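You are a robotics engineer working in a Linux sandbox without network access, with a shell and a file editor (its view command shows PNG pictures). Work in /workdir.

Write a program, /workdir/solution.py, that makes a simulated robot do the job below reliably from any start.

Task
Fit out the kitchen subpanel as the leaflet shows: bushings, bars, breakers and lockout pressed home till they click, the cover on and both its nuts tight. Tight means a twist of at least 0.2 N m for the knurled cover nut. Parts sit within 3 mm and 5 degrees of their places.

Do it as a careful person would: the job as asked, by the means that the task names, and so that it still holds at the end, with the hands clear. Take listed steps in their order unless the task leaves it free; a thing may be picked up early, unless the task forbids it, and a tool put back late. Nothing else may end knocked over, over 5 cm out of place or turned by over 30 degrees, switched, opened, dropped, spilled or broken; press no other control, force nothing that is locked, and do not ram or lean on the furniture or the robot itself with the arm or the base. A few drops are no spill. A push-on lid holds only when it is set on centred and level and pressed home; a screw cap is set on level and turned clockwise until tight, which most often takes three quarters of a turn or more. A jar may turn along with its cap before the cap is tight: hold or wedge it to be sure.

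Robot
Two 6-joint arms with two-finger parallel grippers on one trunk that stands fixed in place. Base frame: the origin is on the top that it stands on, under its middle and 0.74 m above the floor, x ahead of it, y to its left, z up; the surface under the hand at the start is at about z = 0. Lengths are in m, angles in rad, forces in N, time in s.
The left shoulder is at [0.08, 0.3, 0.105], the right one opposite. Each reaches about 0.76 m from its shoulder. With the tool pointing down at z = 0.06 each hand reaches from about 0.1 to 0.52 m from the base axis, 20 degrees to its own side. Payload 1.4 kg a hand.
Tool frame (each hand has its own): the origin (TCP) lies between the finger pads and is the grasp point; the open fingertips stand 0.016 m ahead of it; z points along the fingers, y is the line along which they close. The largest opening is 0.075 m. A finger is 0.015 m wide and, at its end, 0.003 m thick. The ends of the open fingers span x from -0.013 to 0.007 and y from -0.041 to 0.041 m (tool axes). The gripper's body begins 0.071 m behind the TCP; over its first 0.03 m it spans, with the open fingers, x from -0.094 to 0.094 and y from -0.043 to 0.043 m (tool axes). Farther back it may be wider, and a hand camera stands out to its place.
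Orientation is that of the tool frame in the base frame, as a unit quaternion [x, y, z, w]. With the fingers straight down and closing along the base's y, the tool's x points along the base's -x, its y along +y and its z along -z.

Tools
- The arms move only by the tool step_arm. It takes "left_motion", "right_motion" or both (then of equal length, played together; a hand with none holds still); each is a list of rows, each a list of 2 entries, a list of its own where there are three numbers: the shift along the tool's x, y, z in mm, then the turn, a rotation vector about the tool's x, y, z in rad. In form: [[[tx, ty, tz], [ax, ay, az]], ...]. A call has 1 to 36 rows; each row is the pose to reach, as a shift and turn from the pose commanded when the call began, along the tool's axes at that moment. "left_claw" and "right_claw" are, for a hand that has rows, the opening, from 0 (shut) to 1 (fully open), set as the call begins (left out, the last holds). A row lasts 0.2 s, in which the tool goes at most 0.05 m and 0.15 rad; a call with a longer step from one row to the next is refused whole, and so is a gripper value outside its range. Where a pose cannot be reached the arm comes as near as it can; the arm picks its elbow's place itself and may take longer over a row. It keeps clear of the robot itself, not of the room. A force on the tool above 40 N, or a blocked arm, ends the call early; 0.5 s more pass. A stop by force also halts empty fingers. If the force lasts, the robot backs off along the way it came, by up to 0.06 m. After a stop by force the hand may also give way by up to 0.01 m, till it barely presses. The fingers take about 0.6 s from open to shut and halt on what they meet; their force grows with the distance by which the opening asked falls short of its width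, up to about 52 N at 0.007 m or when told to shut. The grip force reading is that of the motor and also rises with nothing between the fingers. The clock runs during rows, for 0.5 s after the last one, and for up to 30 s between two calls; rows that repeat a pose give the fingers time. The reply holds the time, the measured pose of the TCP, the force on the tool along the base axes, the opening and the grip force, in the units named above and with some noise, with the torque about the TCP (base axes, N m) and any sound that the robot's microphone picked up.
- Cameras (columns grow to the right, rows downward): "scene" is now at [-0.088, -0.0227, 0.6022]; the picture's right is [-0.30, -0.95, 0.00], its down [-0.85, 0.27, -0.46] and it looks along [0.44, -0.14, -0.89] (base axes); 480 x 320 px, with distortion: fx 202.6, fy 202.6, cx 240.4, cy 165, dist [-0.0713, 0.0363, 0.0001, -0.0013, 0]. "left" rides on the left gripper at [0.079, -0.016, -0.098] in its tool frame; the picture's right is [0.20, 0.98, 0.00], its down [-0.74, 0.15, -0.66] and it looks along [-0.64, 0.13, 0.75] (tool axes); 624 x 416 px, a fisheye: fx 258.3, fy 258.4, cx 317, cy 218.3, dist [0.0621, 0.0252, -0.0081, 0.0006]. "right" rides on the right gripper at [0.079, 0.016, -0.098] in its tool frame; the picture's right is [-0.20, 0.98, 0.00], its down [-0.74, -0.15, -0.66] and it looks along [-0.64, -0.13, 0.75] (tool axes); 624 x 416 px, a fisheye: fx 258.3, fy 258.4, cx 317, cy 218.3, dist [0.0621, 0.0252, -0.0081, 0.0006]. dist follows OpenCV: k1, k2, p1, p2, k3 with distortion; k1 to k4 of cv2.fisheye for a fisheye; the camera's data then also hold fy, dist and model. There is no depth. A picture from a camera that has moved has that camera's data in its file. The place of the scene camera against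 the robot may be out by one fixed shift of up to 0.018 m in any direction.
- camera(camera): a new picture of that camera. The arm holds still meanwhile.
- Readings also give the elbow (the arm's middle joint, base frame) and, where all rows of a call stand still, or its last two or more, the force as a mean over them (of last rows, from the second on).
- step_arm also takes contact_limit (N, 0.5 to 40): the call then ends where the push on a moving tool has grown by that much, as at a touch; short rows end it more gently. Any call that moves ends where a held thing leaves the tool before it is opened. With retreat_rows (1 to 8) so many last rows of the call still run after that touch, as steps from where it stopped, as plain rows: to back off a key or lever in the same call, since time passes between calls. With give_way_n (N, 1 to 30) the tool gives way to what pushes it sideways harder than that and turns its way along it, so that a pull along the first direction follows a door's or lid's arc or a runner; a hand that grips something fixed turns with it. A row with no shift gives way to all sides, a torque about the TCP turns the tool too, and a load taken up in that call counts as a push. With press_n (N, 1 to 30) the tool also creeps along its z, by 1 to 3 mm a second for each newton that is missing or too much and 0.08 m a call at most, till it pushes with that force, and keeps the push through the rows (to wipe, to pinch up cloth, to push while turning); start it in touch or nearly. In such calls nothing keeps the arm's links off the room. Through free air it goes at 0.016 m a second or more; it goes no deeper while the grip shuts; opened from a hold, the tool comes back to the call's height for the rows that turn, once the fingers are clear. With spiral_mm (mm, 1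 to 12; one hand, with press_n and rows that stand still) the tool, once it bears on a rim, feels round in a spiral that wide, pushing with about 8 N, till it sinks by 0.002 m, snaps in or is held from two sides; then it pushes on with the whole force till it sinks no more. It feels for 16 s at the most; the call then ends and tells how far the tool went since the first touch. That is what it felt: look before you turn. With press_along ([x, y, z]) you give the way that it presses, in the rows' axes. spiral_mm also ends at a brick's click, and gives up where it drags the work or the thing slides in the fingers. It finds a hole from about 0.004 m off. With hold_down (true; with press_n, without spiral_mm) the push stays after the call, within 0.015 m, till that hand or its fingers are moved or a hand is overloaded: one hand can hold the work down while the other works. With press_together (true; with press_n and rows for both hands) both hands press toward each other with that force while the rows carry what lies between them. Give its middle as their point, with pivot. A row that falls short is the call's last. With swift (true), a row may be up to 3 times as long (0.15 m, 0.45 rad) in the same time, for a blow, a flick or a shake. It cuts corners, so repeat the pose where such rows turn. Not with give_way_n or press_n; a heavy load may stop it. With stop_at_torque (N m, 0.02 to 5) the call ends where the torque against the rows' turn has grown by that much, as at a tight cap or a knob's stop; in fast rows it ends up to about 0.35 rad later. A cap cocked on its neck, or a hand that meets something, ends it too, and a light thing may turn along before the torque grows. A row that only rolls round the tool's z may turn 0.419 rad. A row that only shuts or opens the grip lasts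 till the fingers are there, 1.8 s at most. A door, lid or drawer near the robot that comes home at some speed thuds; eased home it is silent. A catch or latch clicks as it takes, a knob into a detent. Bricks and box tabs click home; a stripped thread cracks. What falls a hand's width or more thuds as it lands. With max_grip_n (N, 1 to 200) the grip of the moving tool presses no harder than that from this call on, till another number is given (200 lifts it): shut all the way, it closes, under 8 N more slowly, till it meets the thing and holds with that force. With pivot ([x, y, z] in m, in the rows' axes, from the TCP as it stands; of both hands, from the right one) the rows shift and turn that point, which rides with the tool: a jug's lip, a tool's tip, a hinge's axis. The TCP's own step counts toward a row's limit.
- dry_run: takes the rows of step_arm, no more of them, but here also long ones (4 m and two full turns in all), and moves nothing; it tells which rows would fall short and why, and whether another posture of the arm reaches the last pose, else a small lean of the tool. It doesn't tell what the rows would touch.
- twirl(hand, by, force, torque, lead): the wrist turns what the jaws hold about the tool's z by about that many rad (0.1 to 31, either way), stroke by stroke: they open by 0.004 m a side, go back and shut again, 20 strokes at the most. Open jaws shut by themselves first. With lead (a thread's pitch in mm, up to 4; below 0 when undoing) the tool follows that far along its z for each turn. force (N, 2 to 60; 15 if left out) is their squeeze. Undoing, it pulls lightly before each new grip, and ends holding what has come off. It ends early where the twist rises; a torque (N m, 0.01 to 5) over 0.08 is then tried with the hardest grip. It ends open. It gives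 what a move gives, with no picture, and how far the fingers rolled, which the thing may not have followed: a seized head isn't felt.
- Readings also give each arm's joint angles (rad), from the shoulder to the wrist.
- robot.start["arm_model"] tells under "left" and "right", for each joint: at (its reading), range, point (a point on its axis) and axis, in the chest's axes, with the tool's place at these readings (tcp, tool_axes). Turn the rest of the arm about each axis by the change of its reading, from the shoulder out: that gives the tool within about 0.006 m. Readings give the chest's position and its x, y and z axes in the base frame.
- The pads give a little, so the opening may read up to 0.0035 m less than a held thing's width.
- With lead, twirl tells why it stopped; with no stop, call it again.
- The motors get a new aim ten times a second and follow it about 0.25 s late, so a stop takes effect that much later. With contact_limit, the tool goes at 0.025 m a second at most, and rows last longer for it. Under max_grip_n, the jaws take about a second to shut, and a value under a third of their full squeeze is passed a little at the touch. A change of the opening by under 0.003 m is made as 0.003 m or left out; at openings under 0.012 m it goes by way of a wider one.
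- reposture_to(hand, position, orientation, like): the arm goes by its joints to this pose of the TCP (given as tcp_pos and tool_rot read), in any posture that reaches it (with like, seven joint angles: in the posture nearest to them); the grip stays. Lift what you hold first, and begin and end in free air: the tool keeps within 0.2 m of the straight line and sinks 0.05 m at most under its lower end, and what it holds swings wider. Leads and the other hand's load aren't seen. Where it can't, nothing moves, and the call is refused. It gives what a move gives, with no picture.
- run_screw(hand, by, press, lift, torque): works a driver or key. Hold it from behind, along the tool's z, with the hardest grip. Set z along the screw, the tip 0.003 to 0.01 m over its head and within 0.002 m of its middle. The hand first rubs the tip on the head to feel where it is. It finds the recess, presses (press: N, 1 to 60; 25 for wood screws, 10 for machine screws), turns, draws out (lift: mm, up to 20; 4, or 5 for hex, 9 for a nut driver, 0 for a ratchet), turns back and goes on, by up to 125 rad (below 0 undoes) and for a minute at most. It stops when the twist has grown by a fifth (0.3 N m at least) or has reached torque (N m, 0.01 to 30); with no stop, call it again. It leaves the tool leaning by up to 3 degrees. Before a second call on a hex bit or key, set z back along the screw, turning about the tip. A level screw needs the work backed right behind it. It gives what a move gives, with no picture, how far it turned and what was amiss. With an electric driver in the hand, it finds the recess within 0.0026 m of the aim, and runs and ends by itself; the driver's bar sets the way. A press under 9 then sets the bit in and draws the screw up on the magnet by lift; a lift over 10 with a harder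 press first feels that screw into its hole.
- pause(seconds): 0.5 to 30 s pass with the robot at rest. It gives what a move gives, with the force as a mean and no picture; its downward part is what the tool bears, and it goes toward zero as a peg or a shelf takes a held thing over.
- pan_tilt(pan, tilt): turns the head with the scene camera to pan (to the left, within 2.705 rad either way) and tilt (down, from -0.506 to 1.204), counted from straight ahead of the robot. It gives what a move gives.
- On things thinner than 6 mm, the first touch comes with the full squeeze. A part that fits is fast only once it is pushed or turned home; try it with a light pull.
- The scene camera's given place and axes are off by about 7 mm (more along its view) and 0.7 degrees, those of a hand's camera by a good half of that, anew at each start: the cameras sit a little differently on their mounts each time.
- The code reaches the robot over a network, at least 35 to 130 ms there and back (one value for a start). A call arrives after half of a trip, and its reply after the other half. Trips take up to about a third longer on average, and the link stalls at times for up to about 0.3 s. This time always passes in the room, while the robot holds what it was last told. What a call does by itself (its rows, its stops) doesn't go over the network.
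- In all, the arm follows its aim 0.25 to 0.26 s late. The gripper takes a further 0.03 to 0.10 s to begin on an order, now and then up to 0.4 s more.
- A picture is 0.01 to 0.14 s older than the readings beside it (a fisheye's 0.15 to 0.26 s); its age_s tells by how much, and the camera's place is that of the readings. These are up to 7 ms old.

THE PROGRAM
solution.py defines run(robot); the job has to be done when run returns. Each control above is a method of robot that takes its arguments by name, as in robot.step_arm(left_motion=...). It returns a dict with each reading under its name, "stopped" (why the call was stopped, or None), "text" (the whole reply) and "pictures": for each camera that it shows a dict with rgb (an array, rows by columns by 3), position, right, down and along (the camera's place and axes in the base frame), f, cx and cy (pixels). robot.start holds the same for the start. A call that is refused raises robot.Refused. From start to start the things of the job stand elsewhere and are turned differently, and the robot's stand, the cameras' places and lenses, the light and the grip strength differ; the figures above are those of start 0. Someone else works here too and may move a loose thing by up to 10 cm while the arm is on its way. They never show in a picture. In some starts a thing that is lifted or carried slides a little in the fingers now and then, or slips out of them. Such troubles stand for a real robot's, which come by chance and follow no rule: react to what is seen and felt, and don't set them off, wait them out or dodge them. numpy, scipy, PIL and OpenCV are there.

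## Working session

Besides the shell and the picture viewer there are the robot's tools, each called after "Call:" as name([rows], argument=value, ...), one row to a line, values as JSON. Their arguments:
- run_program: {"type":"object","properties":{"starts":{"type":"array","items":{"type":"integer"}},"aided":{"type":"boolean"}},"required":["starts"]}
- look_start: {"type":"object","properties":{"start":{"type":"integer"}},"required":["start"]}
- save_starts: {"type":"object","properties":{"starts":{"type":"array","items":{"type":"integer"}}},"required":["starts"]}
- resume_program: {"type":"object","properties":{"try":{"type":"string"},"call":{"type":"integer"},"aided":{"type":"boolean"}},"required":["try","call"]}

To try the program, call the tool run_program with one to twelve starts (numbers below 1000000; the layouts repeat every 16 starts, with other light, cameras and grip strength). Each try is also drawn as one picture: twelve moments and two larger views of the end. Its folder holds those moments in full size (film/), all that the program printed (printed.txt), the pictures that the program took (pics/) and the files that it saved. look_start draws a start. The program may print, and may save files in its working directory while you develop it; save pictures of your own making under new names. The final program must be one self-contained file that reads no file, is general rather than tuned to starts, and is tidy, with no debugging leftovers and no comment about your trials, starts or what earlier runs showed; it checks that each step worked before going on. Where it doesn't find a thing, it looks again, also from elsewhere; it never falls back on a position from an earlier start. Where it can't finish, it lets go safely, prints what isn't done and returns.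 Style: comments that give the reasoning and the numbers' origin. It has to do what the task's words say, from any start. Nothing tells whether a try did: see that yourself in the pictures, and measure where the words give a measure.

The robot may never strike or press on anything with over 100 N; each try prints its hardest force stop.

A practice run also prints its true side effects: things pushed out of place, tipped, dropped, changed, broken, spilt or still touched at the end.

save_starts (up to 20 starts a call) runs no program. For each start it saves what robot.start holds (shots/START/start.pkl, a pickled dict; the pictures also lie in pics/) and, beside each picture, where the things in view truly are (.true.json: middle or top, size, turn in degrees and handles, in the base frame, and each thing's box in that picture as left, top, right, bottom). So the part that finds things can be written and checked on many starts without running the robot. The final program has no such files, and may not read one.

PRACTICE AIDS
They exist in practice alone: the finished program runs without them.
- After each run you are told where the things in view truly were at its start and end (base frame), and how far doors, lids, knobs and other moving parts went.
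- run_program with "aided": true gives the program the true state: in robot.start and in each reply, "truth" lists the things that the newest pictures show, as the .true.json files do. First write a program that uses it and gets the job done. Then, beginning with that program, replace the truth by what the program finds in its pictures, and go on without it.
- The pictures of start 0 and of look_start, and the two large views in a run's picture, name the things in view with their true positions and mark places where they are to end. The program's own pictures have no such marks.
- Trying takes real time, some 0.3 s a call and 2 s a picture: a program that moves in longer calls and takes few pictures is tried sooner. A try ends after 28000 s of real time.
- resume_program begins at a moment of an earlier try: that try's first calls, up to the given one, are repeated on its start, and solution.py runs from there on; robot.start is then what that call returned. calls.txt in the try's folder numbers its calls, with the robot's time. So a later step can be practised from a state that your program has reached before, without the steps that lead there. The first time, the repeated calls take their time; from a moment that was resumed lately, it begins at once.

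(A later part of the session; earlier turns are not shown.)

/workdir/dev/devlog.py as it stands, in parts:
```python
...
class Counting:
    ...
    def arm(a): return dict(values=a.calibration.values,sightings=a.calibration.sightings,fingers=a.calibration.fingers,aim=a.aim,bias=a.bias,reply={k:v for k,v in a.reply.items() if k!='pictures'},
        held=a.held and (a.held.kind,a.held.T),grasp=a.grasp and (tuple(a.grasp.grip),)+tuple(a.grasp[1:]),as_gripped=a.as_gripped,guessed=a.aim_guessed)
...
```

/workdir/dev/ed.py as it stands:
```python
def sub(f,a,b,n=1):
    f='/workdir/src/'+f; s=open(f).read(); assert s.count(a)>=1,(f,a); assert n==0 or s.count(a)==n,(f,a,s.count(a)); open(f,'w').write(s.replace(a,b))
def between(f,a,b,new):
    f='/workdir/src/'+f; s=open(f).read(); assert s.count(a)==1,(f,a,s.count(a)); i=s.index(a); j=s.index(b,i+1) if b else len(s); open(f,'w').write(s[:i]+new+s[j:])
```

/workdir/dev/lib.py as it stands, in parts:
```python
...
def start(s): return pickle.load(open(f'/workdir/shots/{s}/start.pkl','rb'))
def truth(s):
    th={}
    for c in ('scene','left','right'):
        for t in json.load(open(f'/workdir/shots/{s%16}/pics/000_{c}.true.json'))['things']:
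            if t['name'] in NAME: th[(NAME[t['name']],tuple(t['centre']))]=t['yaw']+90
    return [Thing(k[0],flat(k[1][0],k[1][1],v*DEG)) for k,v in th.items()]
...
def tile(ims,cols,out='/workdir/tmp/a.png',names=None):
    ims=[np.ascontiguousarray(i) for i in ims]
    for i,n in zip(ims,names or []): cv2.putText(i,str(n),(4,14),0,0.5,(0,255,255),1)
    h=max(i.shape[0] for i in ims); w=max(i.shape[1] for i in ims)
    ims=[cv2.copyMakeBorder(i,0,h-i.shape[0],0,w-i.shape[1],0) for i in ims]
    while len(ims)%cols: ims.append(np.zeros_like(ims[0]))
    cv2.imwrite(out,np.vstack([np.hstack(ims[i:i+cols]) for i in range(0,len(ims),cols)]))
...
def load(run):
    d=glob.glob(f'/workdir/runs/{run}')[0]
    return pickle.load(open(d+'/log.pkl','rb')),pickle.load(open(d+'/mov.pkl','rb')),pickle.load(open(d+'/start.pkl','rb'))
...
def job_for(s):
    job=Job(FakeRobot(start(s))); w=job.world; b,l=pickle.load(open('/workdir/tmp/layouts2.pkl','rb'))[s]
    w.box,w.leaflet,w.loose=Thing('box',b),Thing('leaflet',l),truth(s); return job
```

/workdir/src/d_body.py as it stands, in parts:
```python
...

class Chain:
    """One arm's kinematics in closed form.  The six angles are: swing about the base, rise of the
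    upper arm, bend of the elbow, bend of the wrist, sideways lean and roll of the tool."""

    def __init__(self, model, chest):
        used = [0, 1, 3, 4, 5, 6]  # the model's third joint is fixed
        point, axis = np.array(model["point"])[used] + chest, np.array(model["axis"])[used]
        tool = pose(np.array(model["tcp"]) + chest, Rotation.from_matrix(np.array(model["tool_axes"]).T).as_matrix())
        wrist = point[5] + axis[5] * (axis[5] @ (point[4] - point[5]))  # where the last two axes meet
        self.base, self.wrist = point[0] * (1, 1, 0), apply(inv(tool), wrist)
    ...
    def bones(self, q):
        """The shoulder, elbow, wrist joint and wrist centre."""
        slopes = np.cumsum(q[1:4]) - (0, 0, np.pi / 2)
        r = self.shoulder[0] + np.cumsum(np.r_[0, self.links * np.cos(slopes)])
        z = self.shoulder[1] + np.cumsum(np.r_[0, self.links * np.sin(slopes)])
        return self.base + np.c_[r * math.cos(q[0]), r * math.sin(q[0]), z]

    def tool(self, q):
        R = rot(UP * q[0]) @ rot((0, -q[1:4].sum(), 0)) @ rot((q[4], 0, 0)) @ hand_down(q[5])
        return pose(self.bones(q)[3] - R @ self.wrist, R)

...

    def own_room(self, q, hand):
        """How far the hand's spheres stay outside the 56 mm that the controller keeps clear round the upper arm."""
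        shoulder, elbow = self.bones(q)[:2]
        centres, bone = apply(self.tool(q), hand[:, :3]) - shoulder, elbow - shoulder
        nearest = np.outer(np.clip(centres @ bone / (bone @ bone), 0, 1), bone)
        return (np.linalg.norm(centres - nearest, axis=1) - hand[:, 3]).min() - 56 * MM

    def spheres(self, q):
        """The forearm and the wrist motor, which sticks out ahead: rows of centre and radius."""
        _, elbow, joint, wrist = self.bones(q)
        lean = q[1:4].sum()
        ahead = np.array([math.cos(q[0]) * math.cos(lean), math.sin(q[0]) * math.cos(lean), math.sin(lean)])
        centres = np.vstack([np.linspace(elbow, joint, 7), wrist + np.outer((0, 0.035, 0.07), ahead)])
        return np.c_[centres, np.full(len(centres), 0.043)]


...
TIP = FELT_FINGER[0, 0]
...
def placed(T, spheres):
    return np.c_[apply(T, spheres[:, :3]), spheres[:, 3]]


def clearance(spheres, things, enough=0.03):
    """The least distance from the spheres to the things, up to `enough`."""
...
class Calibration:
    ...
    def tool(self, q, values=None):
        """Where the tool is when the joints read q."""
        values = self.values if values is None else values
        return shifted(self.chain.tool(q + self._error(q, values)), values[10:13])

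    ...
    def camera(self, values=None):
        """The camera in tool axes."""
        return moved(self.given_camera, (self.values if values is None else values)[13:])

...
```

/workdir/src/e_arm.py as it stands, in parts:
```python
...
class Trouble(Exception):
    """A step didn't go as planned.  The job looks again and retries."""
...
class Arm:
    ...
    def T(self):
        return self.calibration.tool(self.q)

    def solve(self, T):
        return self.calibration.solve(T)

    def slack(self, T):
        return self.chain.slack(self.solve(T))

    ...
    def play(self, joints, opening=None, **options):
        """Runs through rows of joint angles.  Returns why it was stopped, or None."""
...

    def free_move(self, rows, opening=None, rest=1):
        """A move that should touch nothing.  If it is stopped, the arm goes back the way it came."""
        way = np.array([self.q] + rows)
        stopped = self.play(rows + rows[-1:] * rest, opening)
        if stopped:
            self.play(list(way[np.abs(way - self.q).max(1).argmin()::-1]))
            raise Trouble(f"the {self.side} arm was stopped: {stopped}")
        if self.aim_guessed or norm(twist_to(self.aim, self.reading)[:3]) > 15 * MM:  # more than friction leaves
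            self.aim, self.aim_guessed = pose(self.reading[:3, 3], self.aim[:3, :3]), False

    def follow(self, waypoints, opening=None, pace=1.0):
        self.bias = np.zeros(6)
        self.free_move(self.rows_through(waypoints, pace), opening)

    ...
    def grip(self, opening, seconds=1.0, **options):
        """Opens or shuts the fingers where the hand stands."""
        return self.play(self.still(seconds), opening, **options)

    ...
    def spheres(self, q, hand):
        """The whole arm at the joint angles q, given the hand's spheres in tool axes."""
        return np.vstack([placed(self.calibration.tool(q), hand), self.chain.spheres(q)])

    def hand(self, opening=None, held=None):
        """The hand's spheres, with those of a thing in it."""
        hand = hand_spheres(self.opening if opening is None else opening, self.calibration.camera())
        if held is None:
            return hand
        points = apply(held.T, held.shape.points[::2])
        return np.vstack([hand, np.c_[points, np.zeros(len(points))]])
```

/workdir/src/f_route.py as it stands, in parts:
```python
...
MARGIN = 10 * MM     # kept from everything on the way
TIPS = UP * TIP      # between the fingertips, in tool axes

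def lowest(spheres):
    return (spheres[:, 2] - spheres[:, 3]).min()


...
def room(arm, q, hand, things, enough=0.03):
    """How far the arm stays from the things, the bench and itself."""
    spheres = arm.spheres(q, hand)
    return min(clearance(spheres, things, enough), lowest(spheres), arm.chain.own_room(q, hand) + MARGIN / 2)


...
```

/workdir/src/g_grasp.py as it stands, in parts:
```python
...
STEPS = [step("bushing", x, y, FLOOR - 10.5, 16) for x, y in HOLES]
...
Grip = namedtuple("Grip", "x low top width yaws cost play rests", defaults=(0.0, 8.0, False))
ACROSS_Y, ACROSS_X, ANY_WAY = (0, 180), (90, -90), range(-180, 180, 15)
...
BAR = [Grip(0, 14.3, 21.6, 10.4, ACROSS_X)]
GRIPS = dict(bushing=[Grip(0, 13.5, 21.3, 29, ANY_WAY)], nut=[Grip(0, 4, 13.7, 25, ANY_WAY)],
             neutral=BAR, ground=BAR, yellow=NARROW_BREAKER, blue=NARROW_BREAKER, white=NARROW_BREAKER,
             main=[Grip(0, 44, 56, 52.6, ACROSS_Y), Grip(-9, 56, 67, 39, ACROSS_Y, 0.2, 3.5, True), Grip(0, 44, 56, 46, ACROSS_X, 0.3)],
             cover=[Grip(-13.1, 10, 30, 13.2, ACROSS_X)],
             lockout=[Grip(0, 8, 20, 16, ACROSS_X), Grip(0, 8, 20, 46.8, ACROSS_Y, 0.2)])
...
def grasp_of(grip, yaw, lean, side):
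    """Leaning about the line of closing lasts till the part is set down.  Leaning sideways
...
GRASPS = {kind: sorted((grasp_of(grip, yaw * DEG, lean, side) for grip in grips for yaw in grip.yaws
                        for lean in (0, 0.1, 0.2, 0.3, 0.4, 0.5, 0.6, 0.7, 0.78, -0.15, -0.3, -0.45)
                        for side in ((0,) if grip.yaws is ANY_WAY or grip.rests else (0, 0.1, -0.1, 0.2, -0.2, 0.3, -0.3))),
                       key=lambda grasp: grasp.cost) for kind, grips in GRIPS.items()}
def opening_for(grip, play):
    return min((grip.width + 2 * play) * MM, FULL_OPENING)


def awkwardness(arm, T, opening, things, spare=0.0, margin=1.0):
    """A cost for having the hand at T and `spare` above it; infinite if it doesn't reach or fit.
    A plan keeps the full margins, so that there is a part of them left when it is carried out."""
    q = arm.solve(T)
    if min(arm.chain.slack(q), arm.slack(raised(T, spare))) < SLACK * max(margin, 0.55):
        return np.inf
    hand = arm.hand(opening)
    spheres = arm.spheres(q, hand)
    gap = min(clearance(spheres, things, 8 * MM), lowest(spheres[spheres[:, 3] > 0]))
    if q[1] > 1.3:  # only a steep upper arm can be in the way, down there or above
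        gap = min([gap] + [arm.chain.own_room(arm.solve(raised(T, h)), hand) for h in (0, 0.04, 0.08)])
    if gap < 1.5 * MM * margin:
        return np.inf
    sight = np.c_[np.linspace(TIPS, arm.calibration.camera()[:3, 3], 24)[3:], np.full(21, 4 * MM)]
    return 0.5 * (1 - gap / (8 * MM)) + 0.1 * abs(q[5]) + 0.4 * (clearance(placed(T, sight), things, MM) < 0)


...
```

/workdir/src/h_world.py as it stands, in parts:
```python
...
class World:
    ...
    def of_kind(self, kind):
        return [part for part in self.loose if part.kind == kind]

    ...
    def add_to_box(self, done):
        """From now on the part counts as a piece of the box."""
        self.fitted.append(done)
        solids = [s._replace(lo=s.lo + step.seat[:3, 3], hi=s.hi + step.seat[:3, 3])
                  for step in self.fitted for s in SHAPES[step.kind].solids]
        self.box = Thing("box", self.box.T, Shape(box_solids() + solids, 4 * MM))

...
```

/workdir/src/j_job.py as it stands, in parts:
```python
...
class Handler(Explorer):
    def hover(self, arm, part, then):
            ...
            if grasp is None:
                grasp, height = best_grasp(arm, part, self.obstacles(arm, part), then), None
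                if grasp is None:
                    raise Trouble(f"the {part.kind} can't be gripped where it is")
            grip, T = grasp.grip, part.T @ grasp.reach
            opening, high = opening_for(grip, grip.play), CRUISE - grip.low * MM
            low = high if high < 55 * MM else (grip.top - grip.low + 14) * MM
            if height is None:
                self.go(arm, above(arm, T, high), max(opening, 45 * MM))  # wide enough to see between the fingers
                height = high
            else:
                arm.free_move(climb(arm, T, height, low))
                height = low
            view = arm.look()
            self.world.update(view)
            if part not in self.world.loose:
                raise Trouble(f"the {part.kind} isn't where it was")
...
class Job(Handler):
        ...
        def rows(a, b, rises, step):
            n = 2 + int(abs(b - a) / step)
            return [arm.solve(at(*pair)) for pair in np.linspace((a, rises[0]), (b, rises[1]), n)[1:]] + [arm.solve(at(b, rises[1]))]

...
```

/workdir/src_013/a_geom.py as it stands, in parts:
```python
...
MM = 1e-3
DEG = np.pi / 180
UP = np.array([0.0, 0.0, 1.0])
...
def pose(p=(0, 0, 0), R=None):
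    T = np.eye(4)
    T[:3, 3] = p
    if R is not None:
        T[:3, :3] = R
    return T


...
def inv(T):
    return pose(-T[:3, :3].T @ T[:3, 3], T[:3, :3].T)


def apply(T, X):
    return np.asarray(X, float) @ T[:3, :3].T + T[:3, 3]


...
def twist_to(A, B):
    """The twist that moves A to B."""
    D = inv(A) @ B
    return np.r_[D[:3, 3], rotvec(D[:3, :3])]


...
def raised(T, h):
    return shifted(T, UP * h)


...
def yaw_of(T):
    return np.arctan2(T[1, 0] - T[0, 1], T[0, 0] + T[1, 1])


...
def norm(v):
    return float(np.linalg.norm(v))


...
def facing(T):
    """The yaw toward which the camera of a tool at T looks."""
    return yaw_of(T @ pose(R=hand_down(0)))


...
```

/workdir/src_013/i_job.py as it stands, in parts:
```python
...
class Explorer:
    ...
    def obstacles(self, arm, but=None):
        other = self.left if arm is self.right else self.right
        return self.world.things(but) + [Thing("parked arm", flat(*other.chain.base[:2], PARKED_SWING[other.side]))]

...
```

```bash
cd /workdir/dev && cat > t40.py <<'E'
from t39 import *
def prep(op,T):
    q=ch.solve(T); b=ch.bones(q); return op,b[0]-ch.base,b[1]-ch.base,T[:3,:3],T[:3,3]-ch.base,q
D=[prep(op,T) for op,T,o in B]
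OP,S,E,RR,PP,Q=(np.array([x[k] for x in D]) for k in range(6))
def seg(C,A,Bb):
    v=(Bb-A)[:,None]; t=np.clip(((C-A[:,None])*v).sum(2)/(v*v).sum(2),0,1); return np.linalg.norm(C-A[:,None]-t[...,None]*v,axis=2),t
def gaps(P,Y,mv):
    C=P[None,:,:3]+np.outer(OP/2,mv)[...,None]*(0,1,0); C=np.einsum('nij,nkj->nki',RR,C)+PP[:,None]
    d,t=seg(C,S,E); n=len(C)
    g=[d-0.04]
    # a fixed capsule, and one upright on the swing axis
    g.append(seg(C,np.tile(Y[0:3],(n,1)),np.tile(Y[3:6],(n,1)))[0]-Y[6])
    g.append(seg(C,np.tile((0,0,Y[7]),(n,1)),np.tile((0,0,Y[8]),(n,1)))[0]-Y[9])
    return np.stack(g,2)-P[None,:,3,None]
if __name__=='__main__':
    rng=np.random.default_rng(int(sys.argv[1]))
    P=np.array([(0,0,-8,15),(0,0,-8,15),(0,10,-58,22),(0,-10,-58,22),(-40,15,-50,15),(-40,-15,-50,15),(-32,0,-82,45),(-5,-35,-82,20),(-5,35,-82,20),(82,19,-115,25)],float)*MM
    mv=np.array([1,-1,1,-1,1,-1,0,0,0,0]); Y=np.array([0,-70,10,0,70,10,40,0,80,45.])*MM
    def fit(P,Y):
        x0=np.r_[P.ravel(),Y]
        f=lambda x: np.r_[gaps(x[:-10].reshape(-1,4),x[-10:],mv).min((1,2))/MM,(x-x0)/0.02]
        r=least_squares(f,x0,loss='soft_l1',x_scale=1e-3,max_nfev=40); return r.x[:-10].reshape(-1,4),r.x[-10:],r.cost
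    P,Y,c=fit(P,Y)
    for it in range(25):
        k=rng.integers(len(P)+3); P2=P.copy(); Y2=Y.copy()
        if k<len(P): P2[k]+=rng.normal(0,0.015,4)*(1,1,1,0.3)
        else: Y2+=rng.normal(0,0.012,10)
        P2,Y2,c2=fit(P2,Y2)
        if c2<c: P,Y,c=P2,Y2,c2
    g=gaps(P,Y,mv); k=g.min(2).argmin(1); j=g.min(1).argmin(1); e=g.min((1,2))/MM
    print(c,np.percentile(e,[0,2,10,50,90,98,100]),(Y*1000).round(1),np.bincount(j))
    for i in range(len(P)): print((P[i]*1000).round(1),mv[i],np.bincount(j[k==i],minlength=3),np.std(e[k==i]).round(1) if (k==i).any() else '')
    pickle.dump((P,Y,mv),open(f'../tmp/own{sys.argv[1]}.pkl','wb'))
    for i in np.argsort(-abs(e))[:6]: print(round(e[i],1),k[i],j[i],OP[i],Q[i].round(2))
E
(python t40.py 1 & python t40.py 2 > /tmp/o2; wait; cat /tmp/o2)
```

```text
805.4690298033947 [-15.132  -6.57   -3.545   0.046   2.693   4.898   9.942] [  9.7 -79.6  46.    4.3  74.1  54.9  23.8  -0.   80.1  29.1] [476 137   1]
[ 4.1 -0.4  4.3 16.7] 1 [15 23  1] 2.1
[-5.1  1.3  0.8 21.4] -1 [13 55  0] 2.6
[  0.8  11.3 -58.9  23.8] 1 [71  3  0] 1.8
[ -4.7 -14.4 -60.8  23.5] -1 [60 20  0] 2.5
[-37.9   1.4 -63.3  34.8] 1 [21  0  0] 2.1
[-52.6  -0.6 -55.8  32.5] -1 [10 26  0] 3.1
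[-45.9  -1.  -86.4  49.4] 0 [21  5  0] 2.4
[ -4.9 -39.7 -80.   15.4] 0 [42  0  0] 1.7
[ -4.2  16.9 -75.2  30.9] 0 [25  0  0] 1.2
[  82.2   19.4 -116.3   24.4] 0 [198   5   0] 3.3
-15.1 9 0 0.035 [ 0.56  2.14 -2.26  0.04 -0.7   0.23]
-11.6 9 0 0.045 [ 0.86  2.08 -2.19 -0.11 -0.68  0.21]
-11.3 9 0 0.045 [-0.23  1.55 -2.09  0.06 -0.06  0.25]
9.9 5 1 0.075 [-1.38  2.1  -2.42  0.53  0.44 -1.44]
-9.8 9 0 0.045 [-0.25  1.52 -2.07 -0.02 -0.09  0.28]
-9.6 9 0 0.045 [-1.62  1.83 -2.15  0.04  0.42  0.04]
805.6509407066344 [-15.142  -6.537  -3.554   0.047   2.677   4.911  10.102] [  9.5 -79.4  45.9   3.5  87.1  55.5  24.1   3.4  73.4  29.2] [475 138   1]
[ 4.  -0.3  4.2 16.7] 1 [15 22  1] 2.1
[-5.1  1.3  0.6 21.4] -1 [13 56  0] 2.6
[  0.8  11.3 -58.9  23.7] 1 [71  3  0] 1.8
[ -4.7 -14.4 -60.8  23.4] -1 [60 20  0] 2.5
[-38.9   1.  -63.4  35.4] 1 [21  0  0] 2.1
[-52.4  -0.5 -55.8  32.6] -1 [10 26  0] 3.2
[-45.5  -1.  -86.2  49.4] 0 [21  5  0] 2.4
[ -5.  -39.5 -80.   15.6] 0 [42  0  0] 1.7
[ -3.8  17.6 -75.2  30.3] 0 [24  0  0] 1.2
[  82.2   19.4 -116.4   24.4] 0 [198   6   0] 3.3
-15.1 9 0 0.035 [ 0.56  2.14 -2.26  0.04 -0.7   0.23]
-11.6 9 0 0.045 [ 0.86  2.08 -2.19 -0.11 -0.68  0.21]
-11.3 9 0 0.045 [-0.23  1.55 -2.09  0.06 -0.06  0.25]
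10.1 5 1 0.075 [-1.38  2.1  -2.42  0.53  0.44 -1.44]
-9.8 9 0 0.045 [-0.25  1.52 -2.07 -0.02 -0.09  0.28]
-9.6 9 0 0.045 [-1.62  1.83 -2.15  0.04  0.42  0.04]
```

```bash
cd /workdir/dev && cat > t41.py <<'E'
from t40 import *
def model(x):
    tip,root,heel,body,slide,cam=x[:24].reshape(6,4); m=np.array([1,-1,1,1])
    P=np.array([tip,tip*m,root,root*m,heel,heel*m,body*(1,0,1,1),slide,slide*m,cam]); return P,np.array([1,-1,1,-1,1,-1,0,0,0,0])
def G(x):
    P,mv=model(x); C=P[None,:,:3]+np.outer(OP/2,mv)[...,None]*(0,1,0); C=np.einsum('nij,nkj->nki',RR,C)+PP[:,None]; n=len(C)
    y=x[24:]
    g=[np.linalg.norm(C-S[:,None],axis=2)-0.04, seg(C,S,E)[0]-y[0], seg(C,np.tile((y[1],-y[2],y[3]),(n,1)),np.tile((y[1],y[2],y[3]),(n,1)))[0]-y[4]]
    return np.stack(g,2)-P[None,:,3,None]
x0=np.r_[0,0,2,19, -2,13,-60,23.5, -45,0,-60,34, -45,0,-86,49, -5,39,-80,15.5, 82,19,-116,24.4, 35,7,80,50,24]*MM
rng=np.random.default_rng(0); best=None
for it in range(25):
    s=x0 if best is None else best.x+rng.normal(0,0.006,len(x0))
    r=least_squares(lambda x: np.r_[G(x).min((1,2))/MM,(x-x0)/0.02],s,loss='soft_l1',x_scale=1e-3,max_nfev=40)
    if best is None or r.cost<best.cost: best=r
x=best.x; g=G(x); e=g.min((1,2))/MM; k=g.min(2).argmin(1); j=g.min(1).argmin(1)
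print(best.cost,np.percentile(e,[0,2,10,50,90,98,100])); print((x[:24].reshape(6,4)*1000).round(1),(x[24:]*1000).round(1))
for i in range(10): print(i,np.bincount(j[k==i],minlength=3),e[k==i].mean().round(1) if (k==i).any() else '',np.std(e[k==i]).round(1) if (k==i).any() else '')
print(arm.calibration.camera()[:3,3])
E
python t41.py; python - <<'E'
import pickle,json
st=pickle.load(open('/workdir/shots/1/start.pkl','rb'))
print(st['arm_model'].keys(), st['arm_model']['right'].keys())
E
```

```text
930.5077777642164 [-13.593  -6.487  -3.73    0.018   3.249   5.283   9.101]
[[  -3.6   -0.    -0.1   21. ]
 [  -4.    10.3  -59.    26.2]
 [ -51.5    0.   -57.9   34.5]
 [ -35.6  -20.8  -85.1   49.3]
 [   2.5   44.5  -77.8    7.8]
 [  82.6   19.4 -114.7   25.2]] [37.9 13.1 80.  47.7 20.3]
0 [22  0 28] 0.4 3.2
1 [12  0 55] -0.5 2.6
2 [71  0  4] 0.1 2.2
3 [57  1 20] -0.4 2.7
4 [4 0 0] 0.8 2.3
5 [12  0 31] 0.1 3.0
6 [39  0  2] 0.2 2.8
7 [22  0  0] -1.5 2.2
8 [31  1  0] 0.9 1.8
9 [ 73 123   6] -0.3 3.2
[ 0.079  0.016 -0.098]
dict_keys(['left', 'right']) dict_keys(['at', 'range', 'point', 'axis', 'slides', 'tcp', 'tool_axes'])
```

```bash
cd /workdir/dev && cat > t42.py <<'E'
from lib import *
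HF=np.array([(-3.6,0,0,21),(-4,10.3,-59,26.2),(-51.5,0,-58,34.5),(2.5,44.5,-77.8,7.8),(-35.6,0,-85,49.3),(82.6,19.4,-114.7,25.2)])*MM
def own(ch,q,op):
    P=np.vstack([HF[:3]+(0,op/2,0,0),(HF[:3]+(0,op/2,0,0))*(1,-1,1,1),HF[3:4]*(1,-1,1,1),HF[3:]]); C=apply(ch.tool(q),P[:,:3]); b=ch.bones(q)
    def seg(A,Bb):
        v=Bb-A; t=np.clip((C-A)@v/(v@v+1e-12),0,1); return np.linalg.norm(C-A-np.outer(t,v),axis=1)-P[:,3]
    return min(seg(b[0],b[0]).min()-0.04,seg(b[0],b[1]).min()-0.0379,seg(ch.base+(0.013,-0.08,0.0477),ch.base+(0.013,0.08,0.0477)).min()-0.0203)
def why(job,arm,part,grasps,n=8):
    O=job.obstacles(arm,part); rows=[]
    for g in grasps:
        T=part.T@g.reach; q=arm.solve(T); op=opening_for(g.grip,g.grip.play); hand=arm.hand(op); sp=arm.spheres(q,hand)
        sl=min(arm.chain.slack(q),arm.slack(raised(T,0.006)))
        if sl<-0.05: continue
        c=min((clearance(sp,[t]),t.kind) for t in O); ow=[own(arm.chain,arm.solve(raised(T,h)),op)*1000 for h in (0,0.04,0.08)]
        sc=min((sl-0.06)*200,c[0]*1000,min(ow),lowest(sp[sp[:,3]>0])*1000)
        rows.append((sc,f"  {arm.side} face {facing(T)/DEG:.0f} lean {np.arcsin(-g.hold[2,0]):.2f} slack {sl:.2f} clear {c[0]*1000:.0f} {c[1]} own {np.round(ow)} low {lowest(sp[sp[:,3]>0])*1000:.0f} q {q.round(2)}"))
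    for r in sorted(rows,reverse=True)[:n]: print(r[1])
if __name__=='__main__':
  for s,kind,xy in ((1,'bushing',(0.132,-0.349)),(14,'bushing',(0.151,-0.306)),(10,"bushing",(0.175,-0.31)),(7,"bushing",(0.187,-0.324)),(2,'bushing',(0.197,-0.277)),(4,'bushing',(0.264,-0.354)),(15,'nut',(0.443,-0.093))):
    job=job_for(s); w=job.world; w.loose=[p for p in truth(s) if p.kind!='bushing' or norm(p.T[:2,3]-xy)<0.01]
    if kind=='nut':
        w.loose=w.of_kind('nut')
        for stp in STEPS[:14]: w.add_to_box(stp)
    part=min(w.loose,key=lambda p:norm(p.T[:2,3]-xy)); print(s,kind,xy,'in box axes',apply(inv(w.box.T),part.T[:3,3]),'box',w.box.T[:2,3],yaw_of(w.box.T)/DEG)
    for arm in job.arms: why(job,arm,part,GRASPS[kind],4)
E
python t42.py
```

```text
1 bushing (0.132, -0.349) in box axes [-0.197 -0.149  0.   ] box [ 0.329 -0.2  ] 0.0
  right face -63 lean -0.45 slack 0.33 clear 9 pedestal own [4. 5. 3.] low 56 q [-0.88  1.58 -2.17  0.15  0.09 -0.2 ]
  right face -78 lean -0.30 slack 0.36 clear 10 pedestal own [ 1.  3. -2.] low 73 q [-0.99  1.79 -2.26  0.19  0.11 -0.35]
  right face -63 lean -0.30 slack 0.36 clear -2 pedestal own [1. 6. 4.] low 73 q [-0.86  1.75 -2.23  0.19  0.07 -0.23]
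  right face -78 lean -0.45 slack 0.33 clear 14 pedestal own [ 1.  3. -3.] low 56 q [-1.03  1.62 -2.21  0.16  0.14 -0.3 ]
  left face -93 lean 0.78 slack 0.06 clear -46 pedestal own [241. 197. 176.] low 25 q [-1.43  0.45 -0.39  0.72 -0.13 -0.14]
  left face -78 lean 0.78 slack 0.09 clear -62 parked arm own [237. 191. 169.] low 25 q [-1.48  0.46 -0.42  0.73  0.08  0.08]
14 bushing (0.151, -0.306) in box axes [-0.178 -0.106  0.   ] box [ 0.329 -0.2  ] 0.0
  right face -45 lean -0.15 slack 0.39 clear -0 box own [2. 4. 1.] low 88 q [-0.37  1.95 -2.3   0.22  0.06 -0.41]
  right face -30 lean -0.30 slack 0.37 clear -1 pedestal own [ 1. 10.  9.] low 73 q [-0.3   1.73 -2.21  0.19  0.07 -0.22]
  right face -45 lean -0.45 slack 0.33 clear -1 box own [16. 11.  2.] low 56 q [-0.47  1.6  -2.18  0.16  0.14 -0.29]
  right face -45 lean -0.30 slack 0.37 clear -1 box own [12. 11.  3.] low 73 q [-0.43  1.76 -2.24  0.19  0.1  -0.34]
  left face -120 lean 0.78 slack 0.19 clear -28 parked arm own [267. 238. 197.] low 25 q [-1.31  0.53 -0.52  0.6  -0.52 -0.61]
  left face -105 lean 0.78 slack 0.46 clear -41 parked arm own [275. 254. 225.] low 25 q [-1.35  0.66 -0.77  0.84 -0.33 -0.36]
  left face -75 lean 0.60 slack -0.04 clear -41 parked arm own [193. 148. 125.] low 49 q [-1.43  0.45 -0.31  0.45  0.07  0.1 ]
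  left face -105 lean 0.70 slack 0.25 clear -43 parked arm own [248. 220. 173.] low 36 q [-1.36  0.57 -0.57  0.65 -0.3  -0.37]
10 bushing (0.175, -0.31) in box axes [-0.106 -0.16   0.   ] box [ 0.281 -0.15 ] 0.0
  right face -88 lean -0.30 slack 0.41 clear 7 pedestal own [ 7.  8. 17.] low 73 q [-0.72  1.86 -2.3   0.23  0.22 -0.79]
  right face -73 lean -0.00 slack 0.44 clear 2 pedestal own [ 3.  6. 16.] low 101 q [-0.38  2.07 -2.33  0.26  0.   -0.89]
  right face -73 lean -0.15 slack 0.43 clear 2 blue own [ 9. 11. 17.] low 88 q [-0.51  1.93 -2.29  0.25  0.1  -0.76]
  right face -58 lean -0.15 slack 0.43 clear 1 blue own [17. 19. 21.] low 88 q [-0.42  1.87 -2.26  0.26  0.08 -0.58]
  left face -118 lean 0.78 slack 0.04 clear -11 parked arm own [258. 214. 192.] low 24 q [-1.28  0.45 -0.38  0.53 -0.52 -0.61]
  left face -103 lean 0.78 slack 0.37 clear -24 parked arm own [270. 247. 211.] low 24 q [-1.31  0.61 -0.69  0.8  -0.33 -0.36]
  left face -103 lean 0.70 slack 0.12 clear -30 parked arm own [240. 197. 169.] low 35 q [-1.32  0.5  -0.45  0.59 -0.3  -0.37]
  left face -88 lean 0.78 slack 0.49 clear -34 parked arm own [268. 248. 220.] low 24 q [-1.36  0.67 -0.81  0.91 -0.12 -0.13]
7 bushing (0.187, -0.324) in box axes [-0.142 -0.124  0.   ] box [ 0.329 -0.2  ] 0.0
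  right face -104 lean -0.45 slack 0.43 clear 10 box own [18. 17. 30.] low 56 q [-0.93  1.75 -2.3   0.25  0.34 -0.83]
  right face -104 lean -0.30 slack 0.44 clear 7 box own [15. 16. 30.] low 73 q [-0.83  1.88 -2.32  0.26  0.25 -0.96]
  right face 76 lean 0.50 slack 0.16 clear 7 box own [15. 15. 27.] low 62 q [-0.53  2.03 -2.31  0.12  0.48  1.9 ]
  right face -104 lean -0.15 slack 0.44 clear 5 box own [13. 16. 28.] low 88 q [-0.69  2.01 -2.33  0.26  0.14 -1.12]
  left face -104 lean 0.78 slack 0.12 clear -19 parked arm own [255. 219. 187.] low 24 q [-1.3   0.48 -0.45  0.68 -0.36 -0.38]
  left face -89 lean 0.78 slack 0.31 clear -30 parked arm own [258. 234. 184.] low 24 q [-1.34  0.57 -0.63  0.83 -0.15 -0.15]
  left face -89 lean 0.70 slack -0.01 clear -34 parked arm own [222. 179. 157.] low 35 q [-1.34  0.44 -0.33  0.58 -0.13 -0.16]
  left face -74 lean 0.78 slack 0.33 clear -37 parked arm own [254. 230. 186.] low 24 q [-1.38  0.58 -0.65  0.85  0.06  0.07]
2 bushing (0.197, -0.277) in box axes [-0.132 -0.077  0.   ] box [ 0.329 -0.2  ] 0.0
  right face 120 lean -0.45 slack 0.43 clear 4 box own [14. 17. 24.] low 56 q [ 0.99  1.88 -2.38  0.29 -0.4   1.06]
  right face -15 lean 0.40 slack 0.39 clear 2 box own [ 4. 15. 33.] low 74 q [ 0.27  2.33 -2.43  0.45 -0.2  -0.49]
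  right face 120 lean -0.30 slack 0.44 clear 2 box own [19. 16. 27.] low 73 q [ 0.86  1.99 -2.38  0.28 -0.28  1.22]
  right face -30 lean 0.50 slack 0.37 clear 2 box own [10. 13. 32.] low 61 q [ 0.44  2.35 -2.44  0.39 -0.41 -0.9 ]
  left face -90 lean 0.78 slack 0.71 clear -1 box own [283. 265. 243.] low 24 q [-1.29  0.79 -1.02  0.99 -0.19 -0.2 ]
  left face -120 lean 0.78 slack 0.33 clear -1 box own [267. 252. 204.] low 24 q [-1.22  0.6  -0.65  0.61 -0.57 -0.71]
  left face -120 lean 0.70 slack 0.12 clear -2 box own [253. 209. 183.] low 36 q [-1.23  0.52 -0.45  0.44 -0.51 -0.73]
  left face -90 lean 0.70 slack 0.55 clear -2 parked arm own [261. 239. 212.] low 36 q [-1.3   0.72 -0.86  0.82 -0.17 -0.21]
4 bushing (0.264, -0.354) in box axes [-0.065 -0.154  0.   ] box [ 0.329 -0.2  ] 0.0
  right face -108 lean -0.15 slack 0.57 clear 2 box own [ 93.  94. 104.] low 88 q [-0.58  1.68 -2.1   0.39  0.14 -1.3 ]
  right face 72 lean 0.70 slack 0.08 clear 2 box own [ 95.  95. 102.] low 35 q [-0.63  1.59 -2.05  0.2   0.66  1.98]
  right face -93 lean 0.10 slack 0.58 clear 2 box own [ 93.  95. 105.] low 101 q [-0.38  1.72 -2.09  0.4  -0.09 -1.24]
  right face -78 lean -0.00 slack 0.57 clear 2 box own [ 99. 100. 108.] low 101 q [-0.43  1.64 -2.04  0.4   0.   -0.94]
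15 nut (0.443, -0.093) in box axes [0.114 0.107 0.   ] box [ 0.329 -0.2  ] 0.0
  right face 4 lean -0.00 slack 0.23 clear -1 box own [145. 119.  84.] low 91 q [ 0.46  0.69 -0.74  0.05  0.   -0.39]
  right face -11 lean -0.00 slack 0.25 clear -1 box own [170. 148. 119.] low 92 q [ 0.44  0.72 -0.8   0.07  0.   -0.63]
  right face 4 lean 0.10 slack 0.40 clear -1 box own [174. 150. 122.] low 92 q [ 0.47  0.81 -0.94  0.22 -0.04 -0.4 ]
  right face 4 lean 0.40 slack 0.85 clear -1 box own [223. 211. 196.] low 64 q [ 0.52  1.09 -1.4   0.67 -0.17 -0.42]
  left face -101 lean 0.60 slack 0.25 clear -1 box own [240. 217. 175.] low 39 q [-0.7   0.59 -0.57  0.31 -0.52 -0.98]
  left face -86 lean 0.78 slack 0.79 clear -1 box own [287. 277. 265.] low 15 q [-0.67  0.83 -1.11  0.86 -0.54 -0.66]
  left face -101 lean 0.78 slack 0.52 clear -1 box own [261. 247. 228.] low 15 q [-0.65  0.7  -0.84  0.55 -0.68 -0.97]
  left face -101 lean 0.70 slack 0.41 clear -1 box own [253. 236. 210.] low 26 q [-0.67  0.66 -0.73  0.45 -0.61 -0.98]
```

View /workdir/shots/1/pics/000_scene.png

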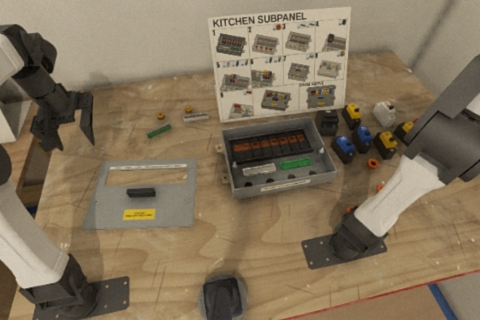

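```bash
cd /workdir/dev && python - <<'E'
from ed import *
between('d_body.py','    def own_room(self, q, hand):','    def spheres(self, q):','''    def own_room(self, q, opening):
        """How far the hand stays outside the room that the controller keeps round the upper arm and the base plate."""
        fingers = HULL[:4] + np.outer((1, 1, 1, 0), (0, opening / 2, 0, 0))
        hull = placed(self.tool(q), np.vstack([fingers, fingers * (1, -1, 1, 1), HULL[4:]]))
        plate = self.base + np.array([(13, -80, 48), (13, 80, 48)]) * MM
        gaps = []
        for (a, b), radius in ((self.bones(q)[:2], 39.5 * MM), (plate, 20.5 * MM)):
            nearest = a + np.outer(np.clip((hull[:, :3] - a) @ (b - a) / norm(b - a) ** 2, 0, 1), b - a)
            gaps.append((np.linalg.norm(hull[:, :3] - nearest, axis=1) - hull[:, 3]).min() - radius)
        return min(gaps)

''')
sub('d_body.py','''class Chain:
''','''# The hand as the controller counts it when it keeps the robot clear of itself, fitted to within 5 mm to where
# dry_run falls short.  Centres and radii (mm) at a finger's tip, root and heel, the slide's end, the body and the camera.
HULL = np.array([(-3.6, 0, 0, 21), (-4, 10.3, -59, 26.2), (-51.5, 0, -58, 34.5), (2.5, 44.5, -78, 8),
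                 (-35.6, 0, -85, 49.3), (82.6, 19.4, -114.7, 24.5)]) * MM


class Chain:
''')
sub('f_route.py','arm.chain.own_room(q, hand) + MARGIN / 2)','arm.chain.own_room(q, WIDE) + MARGIN / 2)')
sub('f_route.py','''TIPS = UP * TIP ''','''WIDE = 45 * MM       # an opening that lets the camera see between the fingers
TIPS = UP * TIP ''')
sub('g_grasp.py','''        gap = min([gap] + [arm.chain.own_room(arm.solve(raised(T, h)), hand) for h in (0, 0.04, 0.08)])''',
'''        gap = min([gap, arm.chain.own_room(q, opening)]
                  + [arm.chain.own_room(arm.solve(raised(T, h)), max(opening, WIDE)) + 3 * MM for h in (0.04, 0.075)])''')
sub('j_job.py','max(opening, 45 * MM))  # wide enough to see between the fingers','max(opening, WIDE))')
sub('g_grasp.py','''GRIPS = dict(bushing=[Grip(0, 13.5, 21.3, 29, ANY_WAY)], nut=[Grip(0, 4, 13.7, 25, ANY_WAY)],
''','''GRIPS = dict(bushing=[Grip(0, 13.5, 21.3, 29, ANY_WAY), Grip(0, 15.5, 21.3, 29, ANY_WAY, 0.3, 4.0)],
             nut=[Grip(0, 4, 13.7, 25, ANY_WAY), Grip(0, 6, 13.7, 25, ANY_WAY, 0.3, 4.0)],
''')
sub('g_grasp.py','0.78, -0.15, -0.3, -0.45)','0.78, -0.1, -0.2, -0.3, -0.4, -0.5)')
between('e_arm.py','    def free_move(self','    def follow','''    def free_move(self, rows, opening=None, rest=1):
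        """A move that should touch nothing.  If it is stopped, the arm goes back the way it came.
        Close to its own body the controller may leave it a few mm short, which does no harm."""
        way = np.array([self.q] + rows)
        stopped = self.play(rows + rows[-1:] * rest, opening)
        if stopped and (stopped != "out of reach" or norm(twist_to(self.chain.tool(rows[-1]), self.reading)[:3]) > 10 * MM):
            self.play(list(way[np.abs(way - self.q).max(1).argmin()::-1]))
            raise Trouble(f"the {self.side} arm was stopped: {stopped}")
        if self.aim_guessed or norm(twist_to(self.aim, self.reading)[:3]) > 15 * MM:  # more than friction leaves
            self.aim, self.aim_guessed = pose(self.reading[:3, 3], self.aim[:3, :3]), False

''')
E
grep -h "out of reach" ../runs/01[0-3]*/dev.txt | head -5 | cut -c1-400
(python t9.py 0 1 2 3 4 5 6 7 > /tmp/o1 & python t9.py 8 9 10 11 12 13 14 15 > /tmp/o2; wait; cat /tmp/o1 /tmp/o2)
```

```text
[179s p26 m69]   note right None ["right hand out of reach, approached as far as the arm can: row 2 (row 2: the arm would meet the robot's body; short by 0.013 m and 0.0 rad)"]
[179s p26 m69] TROUBLE the right arm was stopped: out of reach
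[186s p28 m72]   note right None ["right hand out of reach, approached as far as the arm can: row 2 (row 2: the arm would meet the robot's body; short by 0.006 m and 0.0 rad)"]
[186s p28 m72] TROUBLE the right arm was stopped: out of reach
[189s p29 m74]   note right None ["right hand out of reach, approached as far as the arm can: row 2 (row 2: the arm would meet the robot's body; short by 0.011 m and 0.0 rad)"]
0 bus bus bus bus1:.1/.0 neu:.1/.1 gro:L:.1/.1 mai yel blu whi:.2/.0 yel yel:.1/.0 blu cov:.3/.0 nut:L:.7/.0 nut:L:.5/.0 24
1 bus bus bus bus:.4/.0 neu:.5/.2 gro:L:.2/.0 mai yel blu whi:.2/.0 yel yel blu cov:.3/.0 nut:L:.4/.0 nut:L:.6/.0 23
2 bus bus bus bus1:.4/.0 neu:.6/.0 gro:.5/.3 mai yel blu whi:.2/.0 yel:.1/.0 yel:.2/.0 blu cov:.3/.0 nut nut:L:.4/.0 28
3 bus bus bus bus:.1/.0 neu:.1/.0 gro:L mai yel blu whi:.2/.0 yel yel:.1/.0 blu cov:.2/.0 nut:L:.4/.0 [nut [0.649 0.005] r=0.659 rake [('left', 0.0, np.float64(0.7), array([-0.054,  0.027]))] 1s] 23
4 bus bus bus bus1:.3/.0 neu:.4/.2 gro:L:.0/.1 mai yel blu whi:.1/.0 yel yel blu cov:.4/.0 nut:L:.6/.0 [nut [0.675 0.028] r=0.673 rake [('right', 0.075, np.float64(1.1), array([-0.053, -0.028])), ('left', 0.0, np.float64(0.8), array([-0.055,  0.024]))] 0s] 29
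5 bus bus bus bus:.1/.0 neu:.0/.3 gro:L:.1/.0 mai yel blu whi:.5/.0 yel yel:.1/.0 blu cov:.3/.0 nut:L [nut [0.664 0.026] r=0.663 rake [('left', 0.0, np.float64(0.8), array([-0.055,  0.025]))] 1s] 22
6 bus bus bus bus:.1/.0 neu:.2/.1 gro:.3/.0 mai yel blu whi:.6/.0 yel:.1/.0 yel:.2/.0 blu cov nut nut:R:.6/.0 20
7 bus bus bus bus1:.1/.0 neu:.3/.0 gro:L:.3/.0 mai yel blu whi:.3/.0 yel:.1/.0 yel:.1/.0 blu cov:.3/.0 nut:L:.5/.0 nut:L:.7/.0 26
8 bus bus bus bus1:.1/.0 neu:.7/.0 gro:.7/.0 mai yel blu whi:.2/.0 yel:.1/.0 yel:.3/.0 blu cov:.3/.0 nut nut:L:.5/.0 26
9 bus bus bus bus1 neu gro:L:.2/.0 mai yel blu whi:.1/.0 yel yel blu cov:.3/.0 nut:L:.5/.0 nut:L:.6/.0 27
10 bus bus bus bus:.1/.0 neu:.2/.1 gro:L mai yel blu whi:.1/.0 yel yel blu cov:.4/.0 nut nut:L 28
11 bus bus bus bus:.1/.0 neu:.2/.0 gro:L mai yel blu whi:.1/.0 yel yel blu cov:.4/.0 nut:L:.4/.0 nut:L:.8/.0 22
12 bus bus bus bus:.1/.0 neu:.3/.0 gro:L mai yel blu whi:.5/.0 yel yel blu cov:.2/.0 nut [nut [0.677 0.02 ] r=0.678 rake [('right', 0.075, np.float64(1.1), array([-0.06 ,  0.007])), ('left', 0.0, np.float64(0.8), array([-0.055,  0.025]))] 1s] 22
13 bus bus bus bus:.1/.0 neu:.0/.3 gro:L mai yel blu whi:.5/.0 yel yel:.2/.0 blu cov:.2/.0 nut:L nut:L:.7/.0 23
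14 bus bus bus bus1:.1/.0 neu:.6/.0 gro:L mai yel blu whi:.2/.0 yel yel blu cov:.4/.0 nut:L:.2/.0 nut:L:.8/.0 24
15 bus bus bus bus:.1/.0 neu:.5/.0 gro:L mai yel blu whi:.4/.0 yel yel:.1/.0 blu cov:.3/.0 nut:L:.6/.0 [nut [ 0.443 -0.093] r=0.435 rake [] 0s] 29
```

```bash
cd /workdir/dev && python - <<'E'
from lib import *
L=pickle.load(open('/workdir/tmp/layouts2.pkl','rb'))
for s in range(16): print(s,L[s][0][:2,3],round(yaw_of(L[s][0])/DEG),L[s][1][:2,3],round(yaw_of(L[s][1])/DEG))
for c in ('scene','left','right'):
    for t in json.load(open(f'/workdir/shots/15/pics/000_{c}.true.json'))['things']:
        if c=='scene' or 'nut' in t['name']: print(c,t['name'],t.get('centre'),t.get('yaw'))
im=cv2.imread('/workdir/shots/15/pics/000_scene.png'); cv2.imwrite('/workdir/tmp/a.png',cv2.resize(im,None,fx=2.2,fy=2.2,interpolation=cv2.INTER_CUBIC))
E
```

```text
0 [ 0.329 -0.15 ] 0 [ 0.504 -0.206] 0
1 [ 0.329 -0.2  ] 0 [ 0.509 -0.287] -3
2 [ 0.329 -0.2  ] 0 [ 0.544 -0.25 ] 2
3 [ 0.329 -0.2  ] 0 [ 0.559 -0.268] 5
4 [ 0.329 -0.2  ] 0 [ 0.539 -0.334] -5
5 [ 0.329 -0.2  ] 0 [ 0.54 -0.24] -6
6 [ 0.3 -0.3] 0 [ 0.489 -0.377] -3
7 [ 0.329 -0.2  ] 0 [ 0.554 -0.298] -2
8 [ 0.329 -0.2  ] 0 [ 0.564 -0.23 ] 0
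9 [ 0.329 -0.2  ] 0 [ 0.543 -0.299] -8
10 [ 0.281 -0.15 ] 0 [ 0.501 -0.163] -5
11 [ 0.329 -0.15 ] 0 [ 0.504 -0.278] -2
12 [ 0.329 -0.2  ] 0 [ 0.528 -0.287] 2
13 [ 0.329 -0.2  ] 0 [ 0.534 -0.257] -8
14 [ 0.329 -0.2  ] 0 [ 0.539 -0.245] 5
15 [ 0.329 -0.2  ] 0 [ 0.539 -0.292] 10
scene subpanel cover [0.318, 0.161, 0.015] -78.0
scene cable bushing [0.143, -0.36, 0.011] -103.0
scene cable bushing [0.153, -0.461, 0.011] -69.0
scene cable bushing [0.233, -0.448, 0.011] -88.0
scene cable bushing [0.223, -0.611, 0.011] -104.0
scene white neutral bar [0.525, 0.014, 0.011] -116.0
scene green ground bar [0.475, 0.071, 0.011] -92.0
scene wide main breaker [0.428, -0.409, 0.034] -70.0
scene yellow topped breaker [0.334, -0.532, 0.034] -82.0
scene blue topped breaker [0.311, -0.395, 0.034] -99.0
scene white topped breaker [0.502, -0.579, 0.034] -94.0
scene yellow topped breaker [0.452, -0.532, 0.034] -89.0
scene yellow topped breaker [0.338, -0.636, 0.034] -72.0
scene blue topped breaker [0.323, -0.478, 0.034] -91.0
scene knurled cover nut [0.443, -0.093, 0.007] -86.0
scene knurled cover nut [0.602, 0.071, 0.007] -116.0
left knurled cover nut [0.443, -0.093, 0.007] -86.0
left knurled cover nut [0.602, 0.071, 0.007] -116.0
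right knurled cover nut [0.443, -0.093, 0.007] -86.0
right knurled cover nut [0.602, 0.071, 0.007] -116.0
```

View /workdir/tmp/a.png

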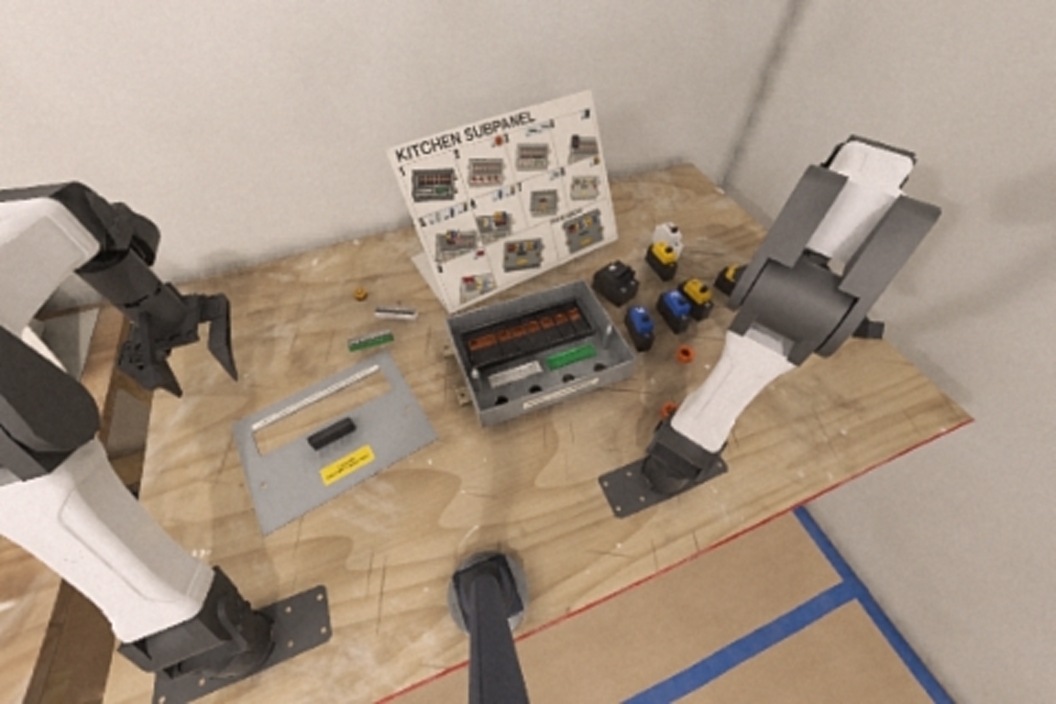

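```bash
cd /workdir/dev && cat > t43.py <<'E'
from lib import *
for n in (13,14):
  job=job_for(15); w=job.world; w.loose=w.of_kind('nut')
  for stp in STEPS[:n]: w.add_to_box(stp)
  part=min(w.loose,key=lambda p:norm(p.T[:2,3]-(0.443,-0.093))); print('cover on' if n==14 else 'no cover')
  for arm in job.arms:
    O=job.obstacles(arm,part); rows=[]
    for grip in GRIPS['nut']:
      for yaw in range(-180,180,15):
        for lean in (0,0.15,0.3,0.45,0.6,0.75,-0.15,-0.3,-0.45):
          for side in (0,0.15,-0.15,0.3,-0.3):
            g=grasp_of(grip,yaw*DEG,lean,side); T=part.T@g.reach; q=arm.solve(T); sl=min(arm.chain.slack(q),arm.slack(raised(T,0.006)))
            if sl<0.04: continue
            sp=arm.spheres(q,arm.hand(opening_for(grip,grip.play))); c=min(clearance(sp,O),lowest(sp[sp[:,3]>0])+0.003)
            if c>0: rows.append((round(c*1000,1),arm.side,grip.play,round(facing(T)/DEG),lean,side,round(sl,2)))
    for r in sorted(rows,reverse=True)[:6]: print(r)
E
python t43.py
```

```text
no cover
(np.float64(4.2), 'right', 8.0, 4, 0, -0.15, np.float64(0.08))
(np.float64(4.2), 'right', 4.0, 4, 0, -0.15, np.float64(0.08))
(np.float64(4.0), 'right', 4.0, 4, 0, 0.3, np.float64(0.42))
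(np.float64(3.1), 'right', 8.0, 4, 0, 0.3, np.float64(0.43))
(np.float64(3.1), 'right', 4.0, 4, 0, 0, np.float64(0.22))
(np.float64(2.9), 'right', 4.0, 4, 0, 0.15, np.float64(0.33))
(np.float64(0.6), 'left', 8.0, 5, 0.15, -0.3, np.float64(0.16))
(np.float64(0.3), 'left', 4.0, 5, 0.15, -0.3, np.float64(0.14))
cover on
(np.float64(0.0), 'right', 8.0, 4, 0, 0.3, np.float64(0.43))
(np.float64(0.0), 'right', 4.0, 4, 0, 0.3, np.float64(0.42))
```

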